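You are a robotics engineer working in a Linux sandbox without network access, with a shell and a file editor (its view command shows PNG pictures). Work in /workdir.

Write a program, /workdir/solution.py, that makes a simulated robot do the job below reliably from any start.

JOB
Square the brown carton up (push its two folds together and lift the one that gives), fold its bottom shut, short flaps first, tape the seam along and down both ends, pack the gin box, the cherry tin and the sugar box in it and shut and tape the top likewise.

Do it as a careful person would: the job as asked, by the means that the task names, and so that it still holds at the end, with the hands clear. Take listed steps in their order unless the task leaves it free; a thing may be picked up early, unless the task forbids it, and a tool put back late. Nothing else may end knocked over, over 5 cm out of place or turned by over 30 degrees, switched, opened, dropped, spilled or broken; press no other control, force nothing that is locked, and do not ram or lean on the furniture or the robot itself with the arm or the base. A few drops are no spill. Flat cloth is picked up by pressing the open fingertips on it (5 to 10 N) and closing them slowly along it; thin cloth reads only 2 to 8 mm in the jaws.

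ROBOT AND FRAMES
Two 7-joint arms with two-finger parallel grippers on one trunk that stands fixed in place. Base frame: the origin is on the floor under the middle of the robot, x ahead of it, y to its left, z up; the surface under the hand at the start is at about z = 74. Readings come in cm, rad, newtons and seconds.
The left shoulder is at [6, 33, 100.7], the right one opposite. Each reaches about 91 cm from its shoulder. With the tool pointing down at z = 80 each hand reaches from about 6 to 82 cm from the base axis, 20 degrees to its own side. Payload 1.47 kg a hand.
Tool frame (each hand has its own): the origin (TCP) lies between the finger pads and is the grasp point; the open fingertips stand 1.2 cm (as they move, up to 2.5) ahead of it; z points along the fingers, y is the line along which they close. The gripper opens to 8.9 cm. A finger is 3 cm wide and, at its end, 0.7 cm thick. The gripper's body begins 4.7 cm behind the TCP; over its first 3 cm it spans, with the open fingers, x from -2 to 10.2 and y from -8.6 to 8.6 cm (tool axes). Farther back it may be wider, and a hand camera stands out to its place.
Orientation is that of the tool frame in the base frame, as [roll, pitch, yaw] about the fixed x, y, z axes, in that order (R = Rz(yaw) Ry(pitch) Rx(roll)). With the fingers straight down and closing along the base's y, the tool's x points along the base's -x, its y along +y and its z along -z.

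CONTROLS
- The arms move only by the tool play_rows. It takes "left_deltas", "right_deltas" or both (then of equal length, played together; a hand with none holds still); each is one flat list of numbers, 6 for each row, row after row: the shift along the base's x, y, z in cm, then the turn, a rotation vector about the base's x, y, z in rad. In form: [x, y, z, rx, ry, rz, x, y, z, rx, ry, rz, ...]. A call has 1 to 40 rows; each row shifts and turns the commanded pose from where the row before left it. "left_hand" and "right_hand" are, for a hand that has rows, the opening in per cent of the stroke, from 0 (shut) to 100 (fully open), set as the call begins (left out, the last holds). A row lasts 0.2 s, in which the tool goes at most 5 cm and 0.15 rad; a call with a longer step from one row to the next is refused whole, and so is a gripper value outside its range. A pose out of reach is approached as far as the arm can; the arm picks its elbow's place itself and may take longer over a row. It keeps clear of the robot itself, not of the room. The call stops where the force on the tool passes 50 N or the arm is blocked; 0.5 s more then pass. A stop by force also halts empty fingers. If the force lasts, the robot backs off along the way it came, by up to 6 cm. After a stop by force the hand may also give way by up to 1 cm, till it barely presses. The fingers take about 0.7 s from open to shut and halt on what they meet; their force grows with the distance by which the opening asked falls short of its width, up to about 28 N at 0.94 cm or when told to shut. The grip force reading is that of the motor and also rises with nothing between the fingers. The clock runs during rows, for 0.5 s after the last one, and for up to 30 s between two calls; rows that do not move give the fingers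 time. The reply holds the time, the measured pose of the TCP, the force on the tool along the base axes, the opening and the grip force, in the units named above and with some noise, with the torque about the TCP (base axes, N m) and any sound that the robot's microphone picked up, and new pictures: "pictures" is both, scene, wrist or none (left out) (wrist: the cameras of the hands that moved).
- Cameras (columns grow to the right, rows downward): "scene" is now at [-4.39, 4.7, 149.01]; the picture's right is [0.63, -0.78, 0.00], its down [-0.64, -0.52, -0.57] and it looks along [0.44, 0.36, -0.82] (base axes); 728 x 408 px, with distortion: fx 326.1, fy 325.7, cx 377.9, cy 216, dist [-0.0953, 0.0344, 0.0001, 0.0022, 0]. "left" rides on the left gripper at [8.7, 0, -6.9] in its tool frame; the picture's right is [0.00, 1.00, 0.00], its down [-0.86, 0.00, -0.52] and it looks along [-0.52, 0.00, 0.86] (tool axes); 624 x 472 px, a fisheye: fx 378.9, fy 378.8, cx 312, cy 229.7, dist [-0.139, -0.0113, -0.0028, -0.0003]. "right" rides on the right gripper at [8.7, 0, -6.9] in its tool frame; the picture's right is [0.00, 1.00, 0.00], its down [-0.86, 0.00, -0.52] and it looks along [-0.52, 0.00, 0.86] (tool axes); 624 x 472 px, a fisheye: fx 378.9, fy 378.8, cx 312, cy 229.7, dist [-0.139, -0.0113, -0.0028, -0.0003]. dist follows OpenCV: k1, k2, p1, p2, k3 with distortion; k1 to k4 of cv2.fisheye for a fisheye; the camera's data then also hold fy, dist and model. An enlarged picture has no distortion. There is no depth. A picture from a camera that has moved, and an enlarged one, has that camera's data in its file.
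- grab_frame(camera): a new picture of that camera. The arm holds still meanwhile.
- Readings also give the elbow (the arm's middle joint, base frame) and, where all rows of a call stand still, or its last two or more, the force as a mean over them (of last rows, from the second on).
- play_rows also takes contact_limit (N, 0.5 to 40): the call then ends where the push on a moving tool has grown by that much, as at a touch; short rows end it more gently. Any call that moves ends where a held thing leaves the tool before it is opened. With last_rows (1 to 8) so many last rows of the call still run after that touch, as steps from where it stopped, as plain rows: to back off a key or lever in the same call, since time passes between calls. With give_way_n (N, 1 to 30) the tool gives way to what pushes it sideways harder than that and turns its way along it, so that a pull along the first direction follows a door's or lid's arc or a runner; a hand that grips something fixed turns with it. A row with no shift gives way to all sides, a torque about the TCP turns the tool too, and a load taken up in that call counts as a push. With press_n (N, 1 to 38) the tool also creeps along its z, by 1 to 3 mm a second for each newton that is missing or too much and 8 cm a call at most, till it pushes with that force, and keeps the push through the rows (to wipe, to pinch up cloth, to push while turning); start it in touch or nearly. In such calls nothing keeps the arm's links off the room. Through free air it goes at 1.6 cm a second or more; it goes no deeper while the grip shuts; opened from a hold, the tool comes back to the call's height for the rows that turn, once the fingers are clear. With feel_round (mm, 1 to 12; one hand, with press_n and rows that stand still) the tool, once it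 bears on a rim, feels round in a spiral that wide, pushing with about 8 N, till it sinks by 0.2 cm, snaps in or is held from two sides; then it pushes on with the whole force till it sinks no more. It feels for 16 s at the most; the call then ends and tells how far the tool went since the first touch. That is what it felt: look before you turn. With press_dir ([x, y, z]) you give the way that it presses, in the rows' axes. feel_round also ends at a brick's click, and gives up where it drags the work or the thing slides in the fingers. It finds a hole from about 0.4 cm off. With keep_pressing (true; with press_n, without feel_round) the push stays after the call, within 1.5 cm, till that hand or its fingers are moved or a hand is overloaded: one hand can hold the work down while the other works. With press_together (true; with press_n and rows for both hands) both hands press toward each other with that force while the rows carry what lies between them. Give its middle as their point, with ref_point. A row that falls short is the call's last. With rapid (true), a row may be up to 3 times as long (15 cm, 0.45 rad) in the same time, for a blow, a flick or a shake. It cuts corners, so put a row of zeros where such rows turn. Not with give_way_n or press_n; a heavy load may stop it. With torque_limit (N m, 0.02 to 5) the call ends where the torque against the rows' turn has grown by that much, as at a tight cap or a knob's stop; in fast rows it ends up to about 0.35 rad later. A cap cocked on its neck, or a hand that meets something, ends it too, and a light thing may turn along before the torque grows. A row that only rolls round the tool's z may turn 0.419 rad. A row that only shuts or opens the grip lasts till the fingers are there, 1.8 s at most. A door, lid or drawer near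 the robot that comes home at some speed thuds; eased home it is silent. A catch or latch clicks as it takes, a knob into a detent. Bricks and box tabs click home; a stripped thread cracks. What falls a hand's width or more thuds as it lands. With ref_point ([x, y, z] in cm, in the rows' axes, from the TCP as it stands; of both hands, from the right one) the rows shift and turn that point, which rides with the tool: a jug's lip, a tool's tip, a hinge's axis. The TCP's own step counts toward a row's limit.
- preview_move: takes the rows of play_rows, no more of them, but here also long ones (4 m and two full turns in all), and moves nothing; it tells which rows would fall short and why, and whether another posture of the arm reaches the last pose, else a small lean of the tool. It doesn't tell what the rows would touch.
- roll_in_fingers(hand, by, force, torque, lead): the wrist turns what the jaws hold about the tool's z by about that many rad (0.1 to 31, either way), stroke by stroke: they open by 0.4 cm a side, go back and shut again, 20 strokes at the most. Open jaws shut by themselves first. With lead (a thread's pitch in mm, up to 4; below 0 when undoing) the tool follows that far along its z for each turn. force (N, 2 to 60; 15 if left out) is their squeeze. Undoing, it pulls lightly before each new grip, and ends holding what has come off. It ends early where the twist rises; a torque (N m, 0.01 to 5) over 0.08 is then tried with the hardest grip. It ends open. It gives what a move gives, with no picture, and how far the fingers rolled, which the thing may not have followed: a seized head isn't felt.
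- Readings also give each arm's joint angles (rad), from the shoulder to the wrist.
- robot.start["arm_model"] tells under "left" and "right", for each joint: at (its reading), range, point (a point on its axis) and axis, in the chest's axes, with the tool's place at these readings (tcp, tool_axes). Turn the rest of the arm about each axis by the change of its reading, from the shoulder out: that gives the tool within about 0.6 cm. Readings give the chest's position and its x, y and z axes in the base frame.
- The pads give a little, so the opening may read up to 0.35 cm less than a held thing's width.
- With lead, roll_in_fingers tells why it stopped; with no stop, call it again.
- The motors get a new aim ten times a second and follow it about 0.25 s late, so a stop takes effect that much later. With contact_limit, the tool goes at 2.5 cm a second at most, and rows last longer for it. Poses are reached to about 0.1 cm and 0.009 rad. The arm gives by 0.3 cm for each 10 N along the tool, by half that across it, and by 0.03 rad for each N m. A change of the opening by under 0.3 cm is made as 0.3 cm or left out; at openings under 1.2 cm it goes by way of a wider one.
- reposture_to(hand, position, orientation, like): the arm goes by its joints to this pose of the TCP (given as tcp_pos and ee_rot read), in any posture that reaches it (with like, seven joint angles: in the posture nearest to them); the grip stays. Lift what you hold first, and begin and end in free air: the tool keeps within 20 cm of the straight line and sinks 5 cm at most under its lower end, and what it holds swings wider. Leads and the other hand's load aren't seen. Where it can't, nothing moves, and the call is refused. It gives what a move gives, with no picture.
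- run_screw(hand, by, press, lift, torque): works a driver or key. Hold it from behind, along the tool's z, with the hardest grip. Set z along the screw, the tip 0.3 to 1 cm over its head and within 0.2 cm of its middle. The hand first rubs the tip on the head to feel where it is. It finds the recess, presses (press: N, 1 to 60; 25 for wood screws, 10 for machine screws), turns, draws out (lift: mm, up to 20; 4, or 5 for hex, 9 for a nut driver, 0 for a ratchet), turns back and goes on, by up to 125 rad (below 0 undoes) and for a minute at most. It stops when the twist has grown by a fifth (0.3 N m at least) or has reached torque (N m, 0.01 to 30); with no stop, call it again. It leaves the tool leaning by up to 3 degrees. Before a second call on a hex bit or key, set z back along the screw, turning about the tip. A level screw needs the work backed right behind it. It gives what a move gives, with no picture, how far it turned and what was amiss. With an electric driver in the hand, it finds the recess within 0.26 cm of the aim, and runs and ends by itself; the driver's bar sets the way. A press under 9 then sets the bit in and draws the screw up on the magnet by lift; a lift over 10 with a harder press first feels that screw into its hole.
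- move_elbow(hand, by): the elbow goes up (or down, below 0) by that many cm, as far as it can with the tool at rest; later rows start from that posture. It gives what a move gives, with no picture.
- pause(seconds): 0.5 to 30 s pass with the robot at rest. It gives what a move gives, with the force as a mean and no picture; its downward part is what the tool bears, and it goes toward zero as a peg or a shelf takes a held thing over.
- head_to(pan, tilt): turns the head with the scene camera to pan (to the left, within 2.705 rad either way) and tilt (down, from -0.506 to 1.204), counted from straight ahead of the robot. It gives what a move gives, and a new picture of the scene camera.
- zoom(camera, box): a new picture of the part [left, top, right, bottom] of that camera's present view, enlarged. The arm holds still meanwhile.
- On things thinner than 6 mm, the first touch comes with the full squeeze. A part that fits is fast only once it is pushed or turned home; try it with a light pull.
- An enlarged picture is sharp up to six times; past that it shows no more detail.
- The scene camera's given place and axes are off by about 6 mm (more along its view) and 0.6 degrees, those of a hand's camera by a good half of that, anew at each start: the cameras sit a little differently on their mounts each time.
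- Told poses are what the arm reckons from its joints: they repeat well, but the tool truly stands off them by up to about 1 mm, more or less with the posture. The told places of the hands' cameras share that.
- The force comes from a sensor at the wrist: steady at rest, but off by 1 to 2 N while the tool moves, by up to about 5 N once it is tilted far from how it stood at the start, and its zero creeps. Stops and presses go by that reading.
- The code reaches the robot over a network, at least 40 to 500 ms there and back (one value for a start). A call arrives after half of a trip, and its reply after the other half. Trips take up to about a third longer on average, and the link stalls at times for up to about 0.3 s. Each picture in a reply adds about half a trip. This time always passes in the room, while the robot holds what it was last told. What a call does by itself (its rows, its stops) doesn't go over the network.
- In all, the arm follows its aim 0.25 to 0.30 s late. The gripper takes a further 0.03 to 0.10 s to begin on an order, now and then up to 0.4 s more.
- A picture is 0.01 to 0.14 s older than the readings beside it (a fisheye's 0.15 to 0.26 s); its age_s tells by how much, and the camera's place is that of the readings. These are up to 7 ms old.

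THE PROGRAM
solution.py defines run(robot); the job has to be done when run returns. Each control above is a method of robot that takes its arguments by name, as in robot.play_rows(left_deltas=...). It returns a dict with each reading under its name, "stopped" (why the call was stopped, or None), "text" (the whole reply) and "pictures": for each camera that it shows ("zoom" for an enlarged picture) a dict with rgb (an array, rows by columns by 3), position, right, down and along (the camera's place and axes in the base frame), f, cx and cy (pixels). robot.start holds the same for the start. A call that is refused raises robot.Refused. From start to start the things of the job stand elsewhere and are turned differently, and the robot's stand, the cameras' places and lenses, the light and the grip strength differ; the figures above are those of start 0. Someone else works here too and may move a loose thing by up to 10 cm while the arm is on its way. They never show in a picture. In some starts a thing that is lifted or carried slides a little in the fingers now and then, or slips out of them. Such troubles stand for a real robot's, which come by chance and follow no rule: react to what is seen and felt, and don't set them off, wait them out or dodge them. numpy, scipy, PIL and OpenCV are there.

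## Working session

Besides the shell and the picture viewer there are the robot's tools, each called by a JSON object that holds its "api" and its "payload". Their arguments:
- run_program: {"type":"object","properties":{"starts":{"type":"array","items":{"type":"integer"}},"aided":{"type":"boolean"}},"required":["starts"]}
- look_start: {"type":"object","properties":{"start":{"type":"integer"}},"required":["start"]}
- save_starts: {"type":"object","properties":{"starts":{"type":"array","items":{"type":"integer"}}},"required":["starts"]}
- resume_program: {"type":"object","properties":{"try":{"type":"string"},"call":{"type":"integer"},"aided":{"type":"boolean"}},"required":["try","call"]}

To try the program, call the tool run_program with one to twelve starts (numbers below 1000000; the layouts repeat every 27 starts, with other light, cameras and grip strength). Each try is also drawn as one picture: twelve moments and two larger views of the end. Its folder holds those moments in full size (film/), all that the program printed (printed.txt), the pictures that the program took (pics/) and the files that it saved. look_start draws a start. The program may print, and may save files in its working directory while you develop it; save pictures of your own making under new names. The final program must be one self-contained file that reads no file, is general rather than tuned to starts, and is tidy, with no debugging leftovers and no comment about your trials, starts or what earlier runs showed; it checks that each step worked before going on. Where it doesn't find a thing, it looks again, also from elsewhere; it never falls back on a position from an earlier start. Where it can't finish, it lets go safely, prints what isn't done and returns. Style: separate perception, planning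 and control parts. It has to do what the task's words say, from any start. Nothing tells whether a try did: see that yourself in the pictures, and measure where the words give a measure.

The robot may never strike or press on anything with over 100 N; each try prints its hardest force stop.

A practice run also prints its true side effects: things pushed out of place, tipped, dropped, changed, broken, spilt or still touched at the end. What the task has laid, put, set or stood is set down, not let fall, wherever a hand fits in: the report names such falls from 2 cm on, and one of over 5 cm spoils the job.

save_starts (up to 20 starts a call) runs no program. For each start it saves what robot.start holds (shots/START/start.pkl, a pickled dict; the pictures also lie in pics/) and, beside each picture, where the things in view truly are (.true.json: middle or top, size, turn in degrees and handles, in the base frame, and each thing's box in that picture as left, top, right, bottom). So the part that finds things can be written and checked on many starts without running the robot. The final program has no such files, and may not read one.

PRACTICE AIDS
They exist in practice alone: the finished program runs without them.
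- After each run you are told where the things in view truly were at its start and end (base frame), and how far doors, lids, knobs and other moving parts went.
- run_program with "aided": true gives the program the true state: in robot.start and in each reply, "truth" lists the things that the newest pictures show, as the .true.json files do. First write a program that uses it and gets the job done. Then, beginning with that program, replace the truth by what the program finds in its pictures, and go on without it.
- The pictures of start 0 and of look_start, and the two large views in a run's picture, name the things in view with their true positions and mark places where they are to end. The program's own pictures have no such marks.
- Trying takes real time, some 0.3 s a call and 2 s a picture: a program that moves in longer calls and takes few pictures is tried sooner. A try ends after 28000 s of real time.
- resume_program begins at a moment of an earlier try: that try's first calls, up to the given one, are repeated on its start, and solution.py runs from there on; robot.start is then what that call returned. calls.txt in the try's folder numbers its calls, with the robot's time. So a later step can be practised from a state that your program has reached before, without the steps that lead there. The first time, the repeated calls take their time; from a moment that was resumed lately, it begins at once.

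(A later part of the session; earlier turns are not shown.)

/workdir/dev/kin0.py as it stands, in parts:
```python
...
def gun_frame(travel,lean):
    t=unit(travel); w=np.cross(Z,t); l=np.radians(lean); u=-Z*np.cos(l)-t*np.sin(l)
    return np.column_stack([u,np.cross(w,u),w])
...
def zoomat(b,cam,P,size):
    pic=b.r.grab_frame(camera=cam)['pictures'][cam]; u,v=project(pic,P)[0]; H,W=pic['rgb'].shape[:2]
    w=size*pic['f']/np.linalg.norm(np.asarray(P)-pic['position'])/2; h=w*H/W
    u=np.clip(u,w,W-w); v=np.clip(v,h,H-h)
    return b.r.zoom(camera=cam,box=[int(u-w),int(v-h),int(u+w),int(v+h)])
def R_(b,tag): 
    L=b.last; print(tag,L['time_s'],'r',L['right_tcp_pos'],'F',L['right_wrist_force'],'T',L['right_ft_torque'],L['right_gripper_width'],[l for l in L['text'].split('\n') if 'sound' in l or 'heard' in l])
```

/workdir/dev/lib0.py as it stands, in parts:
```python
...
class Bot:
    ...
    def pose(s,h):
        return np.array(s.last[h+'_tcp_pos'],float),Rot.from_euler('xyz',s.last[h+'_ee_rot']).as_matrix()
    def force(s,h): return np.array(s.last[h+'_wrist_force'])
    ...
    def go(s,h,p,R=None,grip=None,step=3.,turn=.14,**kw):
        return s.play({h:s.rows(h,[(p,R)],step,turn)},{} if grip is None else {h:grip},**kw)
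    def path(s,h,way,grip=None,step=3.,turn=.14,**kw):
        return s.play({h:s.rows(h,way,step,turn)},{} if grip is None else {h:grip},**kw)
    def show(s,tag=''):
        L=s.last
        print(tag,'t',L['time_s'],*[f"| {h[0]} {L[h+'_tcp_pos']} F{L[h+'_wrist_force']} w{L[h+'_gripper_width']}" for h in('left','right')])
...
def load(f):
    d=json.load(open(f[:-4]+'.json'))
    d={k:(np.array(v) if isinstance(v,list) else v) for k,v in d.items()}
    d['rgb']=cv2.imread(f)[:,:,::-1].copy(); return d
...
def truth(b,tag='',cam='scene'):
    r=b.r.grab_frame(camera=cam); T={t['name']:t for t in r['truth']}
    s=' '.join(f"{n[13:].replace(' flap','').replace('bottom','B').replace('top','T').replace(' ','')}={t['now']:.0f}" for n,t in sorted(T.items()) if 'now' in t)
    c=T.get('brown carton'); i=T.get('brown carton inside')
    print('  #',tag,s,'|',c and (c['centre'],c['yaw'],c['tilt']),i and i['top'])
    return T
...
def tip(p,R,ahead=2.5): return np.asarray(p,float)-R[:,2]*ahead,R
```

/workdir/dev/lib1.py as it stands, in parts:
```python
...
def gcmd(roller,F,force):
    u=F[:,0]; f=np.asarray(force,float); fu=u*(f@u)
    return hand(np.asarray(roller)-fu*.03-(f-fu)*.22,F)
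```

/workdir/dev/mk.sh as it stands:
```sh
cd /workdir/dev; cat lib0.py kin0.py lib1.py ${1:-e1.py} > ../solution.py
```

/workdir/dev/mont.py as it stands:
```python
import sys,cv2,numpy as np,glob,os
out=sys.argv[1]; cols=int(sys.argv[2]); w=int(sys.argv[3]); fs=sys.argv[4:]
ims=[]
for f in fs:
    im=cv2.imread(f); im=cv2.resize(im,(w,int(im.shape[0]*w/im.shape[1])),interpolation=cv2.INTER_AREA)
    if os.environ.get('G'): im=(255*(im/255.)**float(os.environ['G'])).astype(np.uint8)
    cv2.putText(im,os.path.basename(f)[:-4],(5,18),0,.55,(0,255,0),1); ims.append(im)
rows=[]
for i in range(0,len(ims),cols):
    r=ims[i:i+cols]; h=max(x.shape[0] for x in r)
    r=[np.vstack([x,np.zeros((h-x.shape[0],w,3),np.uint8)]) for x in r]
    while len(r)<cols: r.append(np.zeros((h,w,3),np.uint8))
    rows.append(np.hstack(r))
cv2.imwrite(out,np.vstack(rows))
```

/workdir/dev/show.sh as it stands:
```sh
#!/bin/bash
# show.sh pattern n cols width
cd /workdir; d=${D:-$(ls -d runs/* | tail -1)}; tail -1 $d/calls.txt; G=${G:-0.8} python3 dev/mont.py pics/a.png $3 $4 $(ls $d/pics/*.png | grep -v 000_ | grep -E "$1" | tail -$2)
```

View /workdir/pics/a.png

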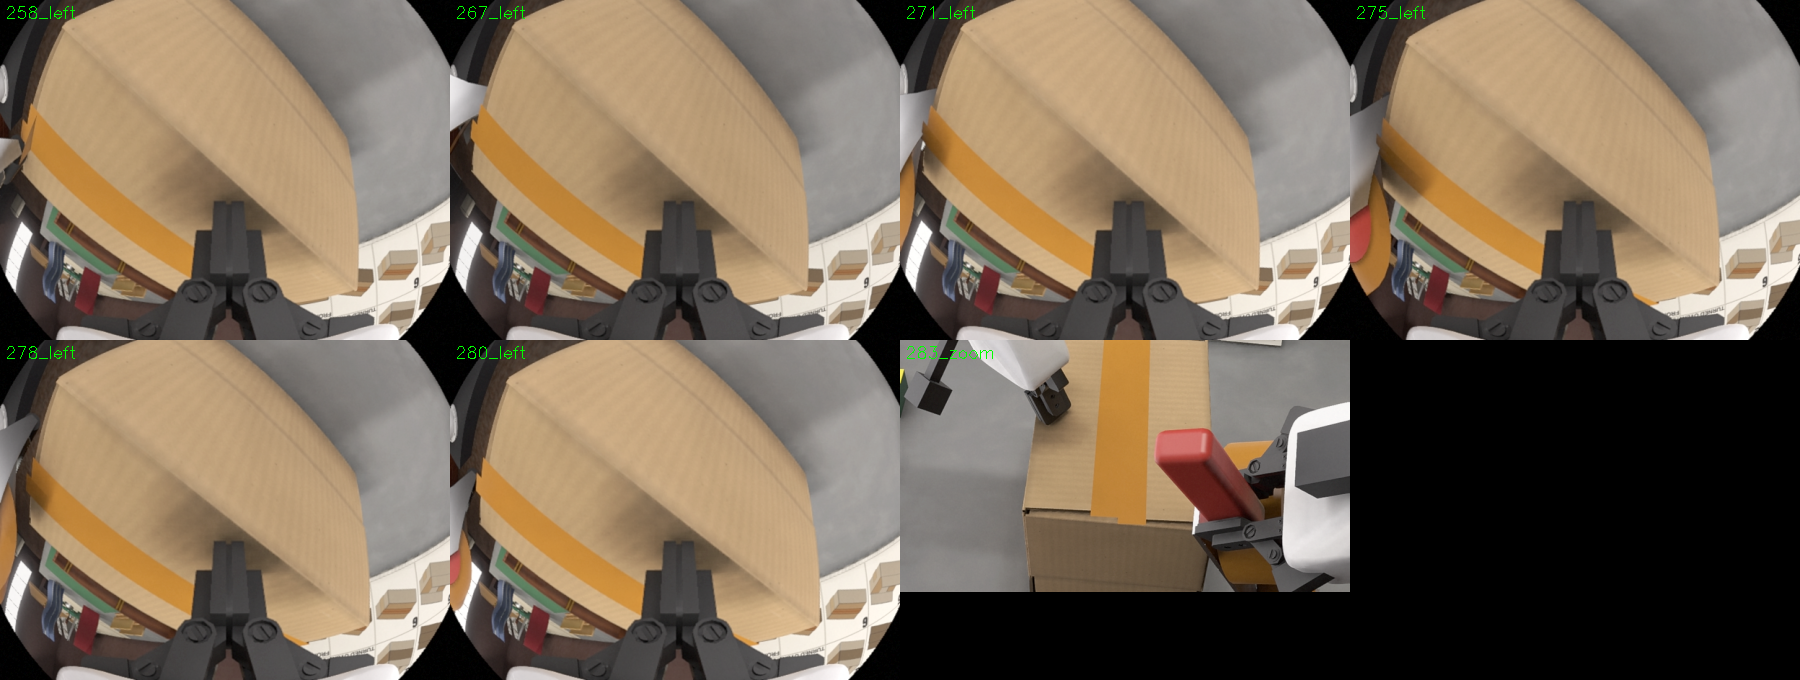

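```bash
cd /workdir; cat runs/014_start20/printed.txt | cut -c1-140 | grep -A1 touch; sed -n '186,197p' runs/026_start20/calls.txt | tr '\n' ';'; python3 dev/mont.py pics/a.png 3 600 runs/014_start20/pics/069_zoom.png runs/014_start20/pics/091_zoom.png runs/014_start20/pics/101_zoom.png
```

```text
touch -30 89.7 r [66.17, 3.55, 91.27] F [-0.4, -0.7, -3.1] T [0.0, -0.09, -0.09] 2.21 []
76.36336342500393
--
touch 0 108.4 r [63.35, 3.54, 95.67] F [0.2, -0.8, -2.7] T [0.01, 0.15, 0.02] 2.21 []
76.31
--
touch 40 126.7 r [54.52, 3.44, 93.3] F [0.5, -1.1, -3.1] T [0.06, 0.25, 0.07] 2.21 []
76.12066288731612
--
touch 65 145.0 r [50.42, 3.51, 87.39] F [1.3, -1.5, -2.5] T [0.06, 0.13, 0.21] 2.21 []
75.78899186826426
186 242.9 s play_rows;187 243.9 s play_rows;188 244.9 s play_rows;189 245.9 s play_rows;190 246.9 s play_rows;191 247.9 s play_rows;192 248.9 s play_rows;193 249.9 s play_rows;194 250.2 s grab_frame;195 252.5 s play_rows;196 254.5 s play_rows;197 256.3 s play_rows;
```

View /workdir/pics/a.png

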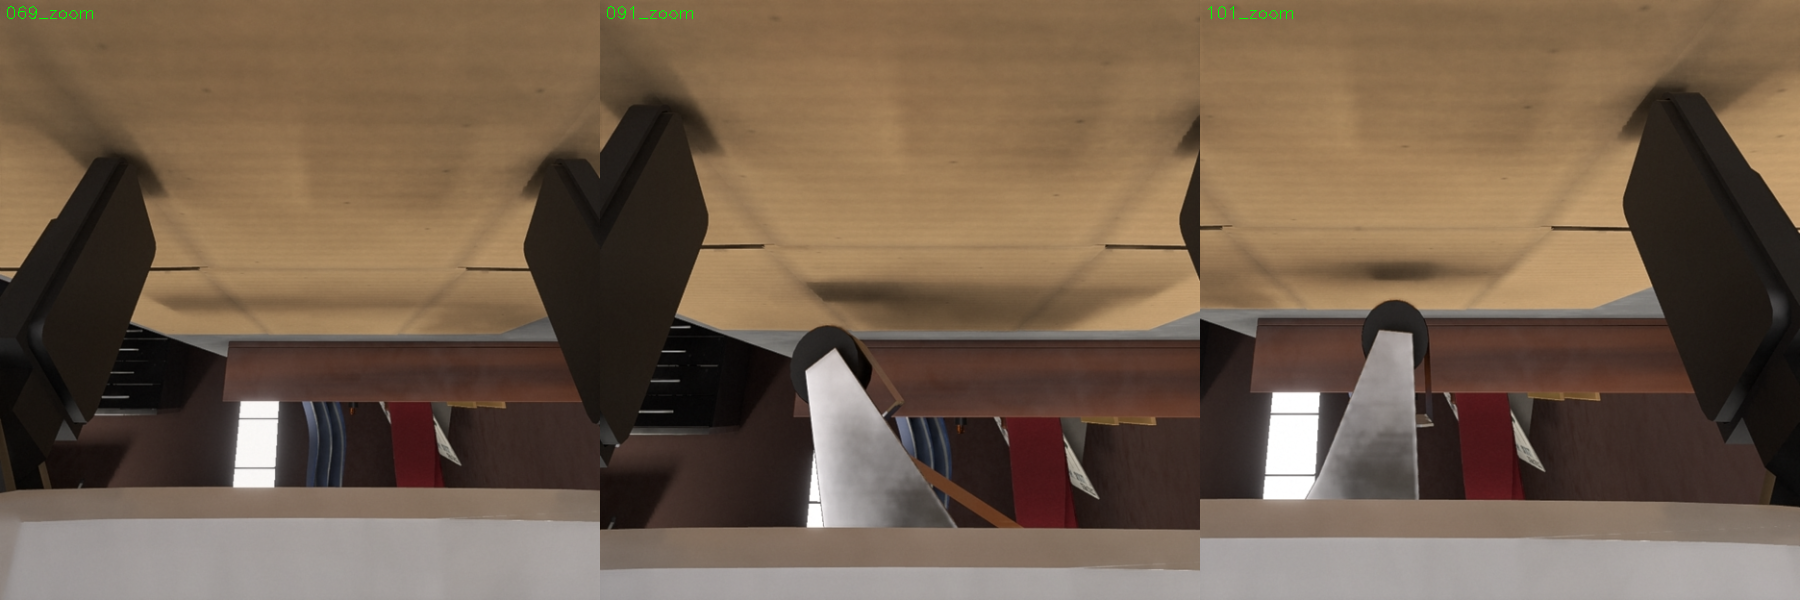

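```bash
cd /workdir/dev; sed -i 's/^ROLLER=.*/ROLLER=np.array([23.6,-3.05,0.3])/' kin0.py; cat >> lib1.py <<'E'
def slip(b,tag=''):
    r=b.r.grab_frame(camera='right'); t=[t for t in r['truth'] if 'gun' in t['name']]
    if not t: print('nogun'); return
    t=t[0]; p,R=b.pose('right'); F=R@RG.T
    c=F.T@(np.array(t['centre'])-p)+PG; h=F.T@(np.array(t['handles'][0])-p)+PG; d=c-h
    print('  slip',tag,'h',h,'about v %.1f about w %.1f'%(np.degrees(np.arctan2(d[2],d[0])),np.degrees(np.arctan2(d[1],d[0]))-10.4))
E
cat > e1.py <<'E'
def run(robot):
    b=Bot(robot)
    C=np.array([51.95,4.95,87.1]); n=X
    slip(b)
    RL=b.cmd['left'][1]; print(RL); q=C+Y*6.6+Z*5.3+X*3
    b.go('left',*tip(q+Z*1.6,RL),grip=0)
    for k in range(8):
        b.go('left',b.cmd['left'][0]-Z*.3)
        if b.force('left')[2]>8: break
    b.show(); slip(b)
    E=C-n*12.3+Z*5.3; r=1.2
    b.go('right',*gcmd(E+Z*r+n*10,gun_frame(-n,12),Z*8),step=1); R_(b,'top')
    b.go('right',*gcmd(E+Z*r+n*2,gun_frame(-n,12),Z*8),step=1); R_(b,'top'); slip(b)
    F=gun_frame(-n,50)
    b.path('right',[gcmd(E+Z*r+n*2,gun_frame(-n,l),Z*f) for l,f in((20,6),(30,4),(40,3.5),(50,3))],turn=.07); R_(b,'lean'); slip(b); robot.grab_frame(camera='left')
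    for a in(0,30,60,90):
        d=-n*np.sin(np.radians(a))+Z*np.cos(np.radians(a))
        b.go('right',*gcmd(E+r*d,F,d*3.5),step=.4); R_(b,f'arc{a}')
    slip(b)
    for z in(2,4,5.5):
        b.go('right',*gcmd(E-n*r-Z*z,F,-n*3.5),step=.5); R_(b,f'down{z}')
    robot.grab_frame(camera='left'); slip(b)
    for l in(45,41,37,33,29):
        b.go('right',*gcmd(E-n*r-Z*5.5,gun_frame(-n,l),-n*3),turn=.05); R_(b,f'cut{l}')
        if 'snap' in b.last['text']: break
    b.go('right',b.cmd['right'][0]-n*3,step=.5); R_(b,'away'); robot.grab_frame(camera='left')
    b.go('right',b.cmd['right'][0]-Y*12,step=1); R_(b,'away'); robot.grab_frame(camera='left'); truth(b); slip(b)
    zoomat(b,'scene',C+Z*5-n*6,40)
E
./mk.sh
```

```text
(no output)
```

{"api": "resume_program", "payload": {"try": "runs/026_start20", "call": 193, "aided": true}}

```text
start 20: the program ran to its end; ended at 290 s after 36 calls; force stops 0; side effects: kit carton back bottom is still touched; kit taper is still touched; pressed on wall light b with the arm or base; picture: runs/028_start20/film.png
truly, at the start (base frame, cm): brown carton middle [56.8, 16.0, 74.2], turned -90.0 degrees; gin box middle [68.8, 40.5, 75.7], turned -85.0 degrees; brown carton inside top [52.3, 16.0, 82.3], turned -90.0 degrees; cherry tin middle [59.5, 36.7, 76.0], turned -126.0 degrees; sugar box middle [41.7, 36.4, 75.7], turned 83.0 degrees; brown carton back wall middle [56.8, 0.0, 75.1], turned to 178.0 degrees (shut 90.0, open 0.0); brown carton back bottom flap middle [47.7, 0.0, 75.1], turned to 0.0 degrees (shut 90.0, open 0.0); brown carton back top flap middle [65.9, 0.0, 75.1], turned to 0.0 degrees (shut 90.0, open 0.0); red tape gun middle [61.7, -21.8, 76.9], turned -2.0 degrees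; brown carton front bottom flap middle [47.7, 16.0, 74.2], turned to 0.0 degrees (shut 90.0, open 0.0); brown carton left wall middle [56.8, 20.0, 74.8], turned to 2.0 degrees (shut 90.0, open 0.0); brown carton left bottom flap middle [48.1, 20.0, 74.8], turned to 0.0 degrees (shut 90.0, open 0.0); brown carton front top flap middle [65.9, 16.0, 74.2], turned to 0.0 degrees (shut 90.0, open 0.0); brown carton left top flap middle [65.5, 20.0, 74.8], turned to 0.0 degrees (shut 90.0, open 0.0)
truly, at the end (base frame, cm): brown carton middle [51.9, -3.4, 87.1], turned 0.0 degrees; gin box middle [68.8, 40.5, 75.7], turned -85.0 degrees; brown carton inside top [51.9, 4.7, 91.6], turned 0.0 degrees; cherry tin middle [60.1, 37.4, 76.0], turned -124.0 degrees; sugar box middle [41.7, 36.4, 75.7], turned 83.0 degrees; brown carton back bottom flap middle [52.5, 8.9, 92.2], turned to 90.3 degrees (shut 90.0, open 0.0); red tape gun middle [31.3, -6.8, 101.1], turned -8.0 degrees; brown carton back wall middle [52.5, 12.9, 87.1], turned to 92.4 degrees (shut 90.0, open 0.0); brown carton right bottom flap middle [60.3, 4.9, 91.4], turned to 95.8 degrees (shut 90.0, open 0.0); brown carton front bottom flap middle [51.9, 0.6, 92.2], turned to 90.3 degrees (shut 90.0, open 0.0); brown carton left bottom flap middle [44.0, 4.6, 91.0], turned to 101.2 degrees (shut 90.0, open 0.0); brown carton right wall middle [64.4, 4.8, 87.1], turned to 87.6 degrees (shut 90.0, open 0.0); brown carton back top flap middle [52.5, 12.9, 78.0], turned to -0.3 degrees (shut 90.0, open 0.0); brown carton left wall middle [40.0, 4.7, 87.1], turned to 87.6 degrees (shut 90.0, open 0.0); brown carton front top flap middle [51.9, -3.3, 78.0], turned to 1.4 degrees (shut 90.0, open 0.0); brown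 carton left top flap middle [40.0, 4.7, 78.4], turned to 0.0 degrees (shut 90.0, open 0.0)
truly, parts that move: brown carton back wall turns from 90 (shut) to 0 (open) degrees: 178 at the start, 92.4 to 178 on the way, 92.4 at the end; brown carton back bottom flap turns from 90 (shut) to 0 (open) degrees: 0 at the start, 0 to 90.5 on the way, 90.3 at the end; brown carton back top flap turns from 90 (shut) to 0 (open) degrees: 0 at the start, -0.4 to 0 on the way, -0.3 at the end; brown carton front bottom flap turns from 90 (shut) to 0 (open) degrees: 0 at the start, 0 to 90.6 on the way, 90.3 at the end; brown carton left wall turns from 90 (shut) to 0 (open) degrees: 2 at the start, 2 to 87.6 on the way, 87.6 at the end; brown carton left bottom flap turns from 90 (shut) to 0 (open) degrees: 0 at the start, 0 to 101.3 on the way, 101.2 at the end; brown carton front top flap turns from 90 (shut) to 0 (open) degrees: 0 at the start, 0 to 1.9 on the way, 1.4 at the end; brown carton left top flap turns from 90 (shut) to 0 (open) degrees: 0 at the start, 0 to 0 on the way, 0 at the end
  slip  h [ 0.08 -0.03 -0.08] about v -0.6 about w 0.2
[[-0.82  0.49  0.28]
 [ 0.47  0.87 -0.14]
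 [-0.31  0.01 -0.95]]
 t 257.9 | l [54.31, 11.85, 95.1] F[-3.7, 1.1, 9.9] w0.0 | r [57.33, 5.79, 112.98] F[0.4, -1.2, 3.4] w2.21
  slip  h [ 0.08 -0.01 -0.1 ] about v -0.0 about w 0.2
top 261.2 r [48.51, 5.36, 113.03] F [1.5, -1.5, 6.4] T [0.08, -0.13, 0.04] 2.21 ['heard: rip, rip']
top 263.6 r [40.52, 5.34, 113.04] F [1.6, -0.7, 7.6] T [0.17, -0.15, 0.04] 2.21 ['heard: rip, rip']
  slip  h [ 0.14  0.   -0.69] about v 4.6 about w 0.2
lean 267.1 r [28.57, 5.43, 107.99] F [-0.3, -1.4, 5.0] T [0.03, -0.56, 0.11] 2.21 ['heard: rip']
  slip  h [ 0.14 -0.07 -0.67] about v 5.0 about w 0.7
arc0 269.9 r [26.57, 5.4, 107.9] F [-1.5, -1.4, 4.2] T [-0.04, -0.29, 0.1] 2.21 []
arc30 271.1 r [26.34, 5.5, 107.64] F [0.5, -1.3, -3.8] T [0.1, 0.4, 0.13] 2.21 ['heard: rip']
arc60 272.1 r [26.16, 5.49, 107.52] F [0.7, -1.4, -3.9] T [0.12, 0.4, 0.16] 2.21 []
arc90 273.1 r [26.2, 5.5, 107.19] F [0.6, -1.2, -3.9] T [0.11, 0.4, 0.14] 2.21 []
  slip  h [ 0.14  0.09 -0.72] about v 5.1 about w -0.7
down2 275.1 r [26.22, 5.48, 105.21] F [0.4, -1.2, -3.9] T [0.1, 0.41, 0.13] 2.21 []
down4 276.7 r [26.19, 5.43, 103.2] F [0.6, -1.4, -4.0] T [0.13, 0.39, 0.16] 2.21 []
down5.5 278.1 r [26.21, 5.5, 101.71] F [0.7, -1.3, -3.8] T [0.1, 0.41, 0.15] 2.21 []
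  slip  h [ 0.15  0.06 -0.72] about v 5.2 about w -0.0
cut45 280.2 r [27.4, 5.52, 102.77] F [0.4, -1.2, -3.9] T [0.11, 0.39, 0.13] 2.21 []
cut41 281.4 r [28.61, 5.45, 103.46] F [0.4, -1.4, -3.9] T [0.12, 0.35, 0.11] 2.21 []
cut37 282.8 r [29.85, 5.51, 104.15] F [-2.6, -1.2, -3.4] T [0.08, 0.74, 0.12] 2.21 ['heard: snap']
away 284.8 r [26.87, 5.45, 104.17] F [0.6, -1.3, -3.6] T [0.1, 0.37, 0.12] 2.21 []
away 288.4 r [26.85, -6.52, 104.14] F [0.2, -0.9, -3.8] T [0.09, 0.36, 0.08] 2.21 []
  #  backB=90 backT=-0 backwall=92 frontB=90 frontT=1 leftB=101 leftT=0 leftwall=88 rightwall=88 | ([51.9, -3.4, 87.1], 0.0, 90) [51.9, 4.7, 91.6]
  slip  h [ 0.1   0.04 -0.63] about v 4.4 about w -0.2
```

```bash
cd /workdir; head -12 runs/028_start20/printed.txt | cut -c1-220;  dev/show.sh 'zoom|left' 5 3 600
```

```text
  slip  h [ 0.08 -0.03 -0.08] about v -0.6 about w 0.2
[[-0.82  0.49  0.28]
 [ 0.47  0.87 -0.14]
 [-0.31  0.01 -0.95]]
 t 257.9 | l [54.31, 11.85, 95.1] F[-3.7, 1.1, 9.9] w0.0 | r [57.33, 5.79, 112.98] F[0.4, -1.2, 3.4] w2.21
  slip  h [ 0.08 -0.01 -0.1 ] about v -0.0 about w 0.2
top 261.2 r [48.51, 5.36, 113.03] F [1.5, -1.5, 6.4] T [0.08, -0.13, 0.04] 2.21 ['heard: rip, rip']
top 263.6 r [40.52, 5.34, 113.04] F [1.6, -0.7, 7.6] T [0.17, -0.15, 0.04] 2.21 ['heard: rip, rip']
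  slip  h [ 0.14  0.   -0.69] about v 4.6 about w 0.2
lean 267.1 r [28.57, 5.43, 107.99] F [-0.3, -1.4, 5.0] T [0.03, -0.56, 0.11] 2.21 ['heard: rip']
  slip  h [ 0.14 -0.07 -0.67] about v 5.0 about w 0.7
arc0 269.9 r [26.57, 5.4, 107.9] F [-1.5, -1.4, 4.2] T [-0.04, -0.29, 0.1] 2.21 []
229 290.2 s zoom
```

View /workdir/pics/a.png

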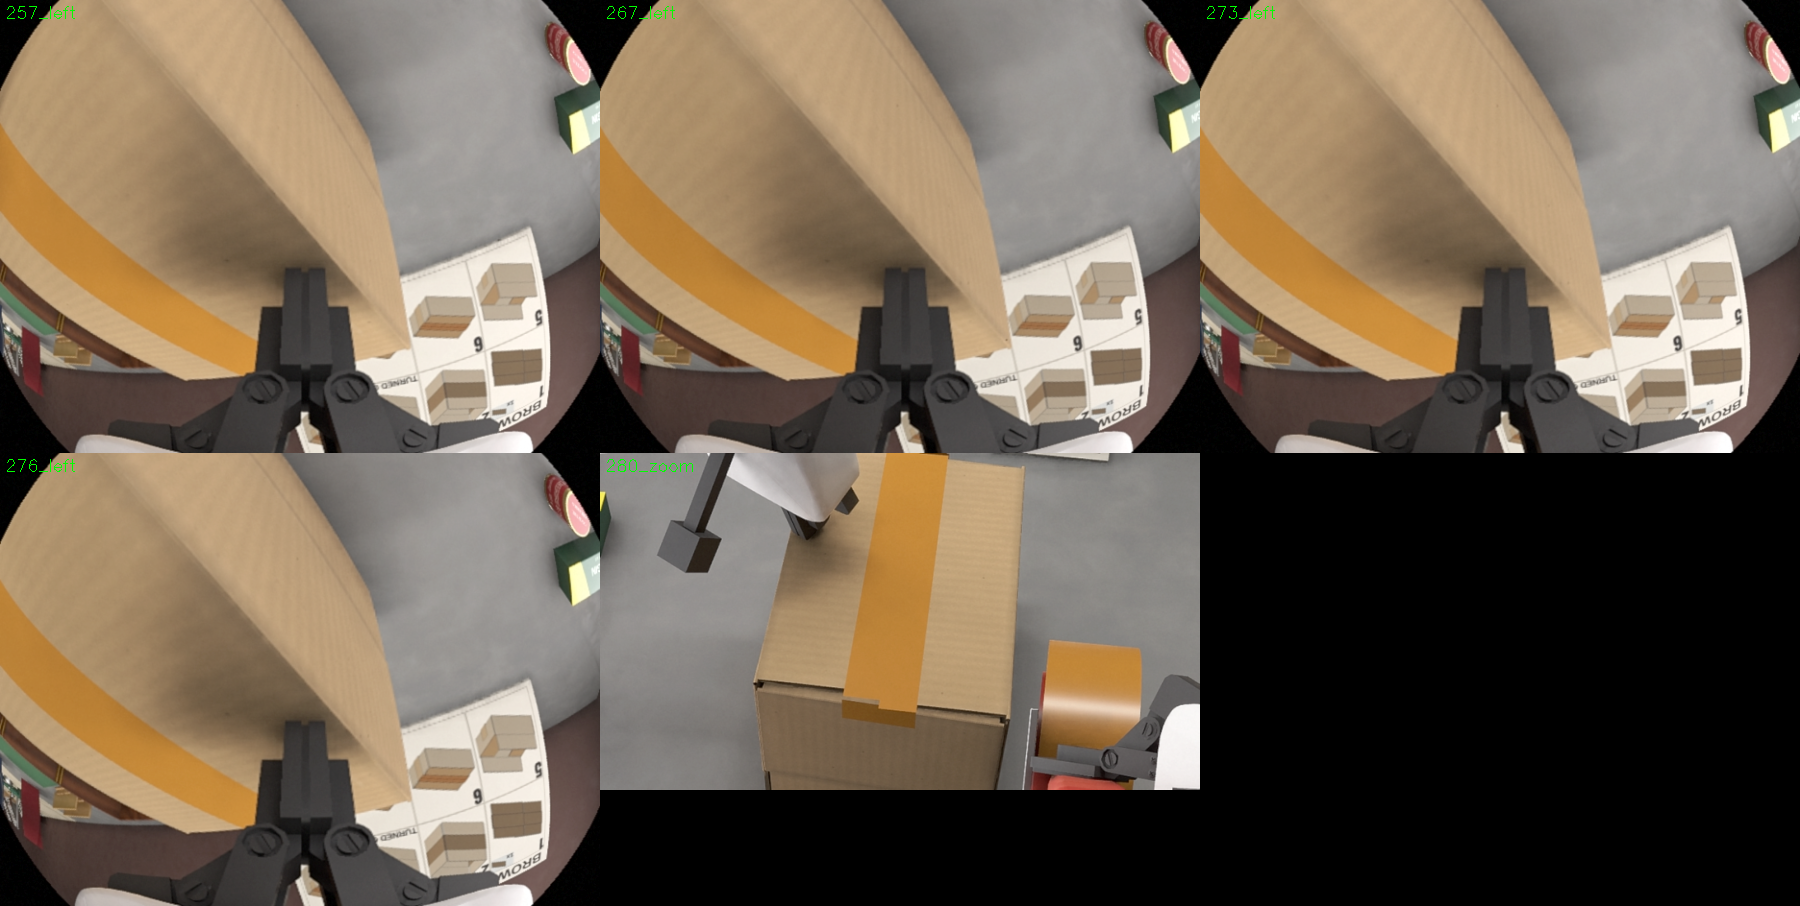

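```bash
cd /workdir
cd dev; sed -i 's/^ROLLER=.*/ROLLER=np.array([23.6,-3.3,0.3])/' kin0.py
python3 - <<'E'
import pickle,json,glob,numpy as np
for s in range(27):
    T={}
    for f in glob.glob(f'/workdir/shots/{s}/pics/*.true.json'):
        for t in json.load(open(f)): T[t['name']]=t
    def g(n):
        t=T.get(n); return f"({t['centre'][0]:.0f},{t['centre'][1]:.0f},{t['yaw']:.0f})" if t else '-'
    st=pickle.load(open(f'/workdir/shots/{s}/start.pkl','rb'))
    print(s,'carton',g('brown carton'),'gun',g('red tape gun'),'gin',g('gin box'),'tin',g('cherry tin'),'sug',g('sugar box'),'leaf',g('leaflet'),'L',np.round(st['left_tcp_pos']),'R',np.round(st['right_tcp_pos']))
st=pickle.load(open('/workdir/shots/0/start.pkl','rb'))
print(st['arm_model']['right']); print(st.keys())
E
```

```text
Traceback (most recent call last):
  File "<stdin>", line 5, in <module>
TypeError: string indices must be integers, not 'str'
```

```bash
cd /workdir; ls; ls runs | tail -40; ls dev
```

```text
dev
pics
runs
shots
solution.py
start0
003_start0
004_start0
005_start0
006_start20
007_start20
008_start20
009_start20
010_start20
011_start20
012_start20
013_start20
014_start20
015_start20
016_start20
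017_start20
018_start20
019_start20
020_start20
021_start20
022_start20
023_start20
024_start20
025_start20
026_start20
027_start20
028_start20
e1.py
kin0.py
lib0.py
lib1.py
mk.sh
mont.py
show.sh
```

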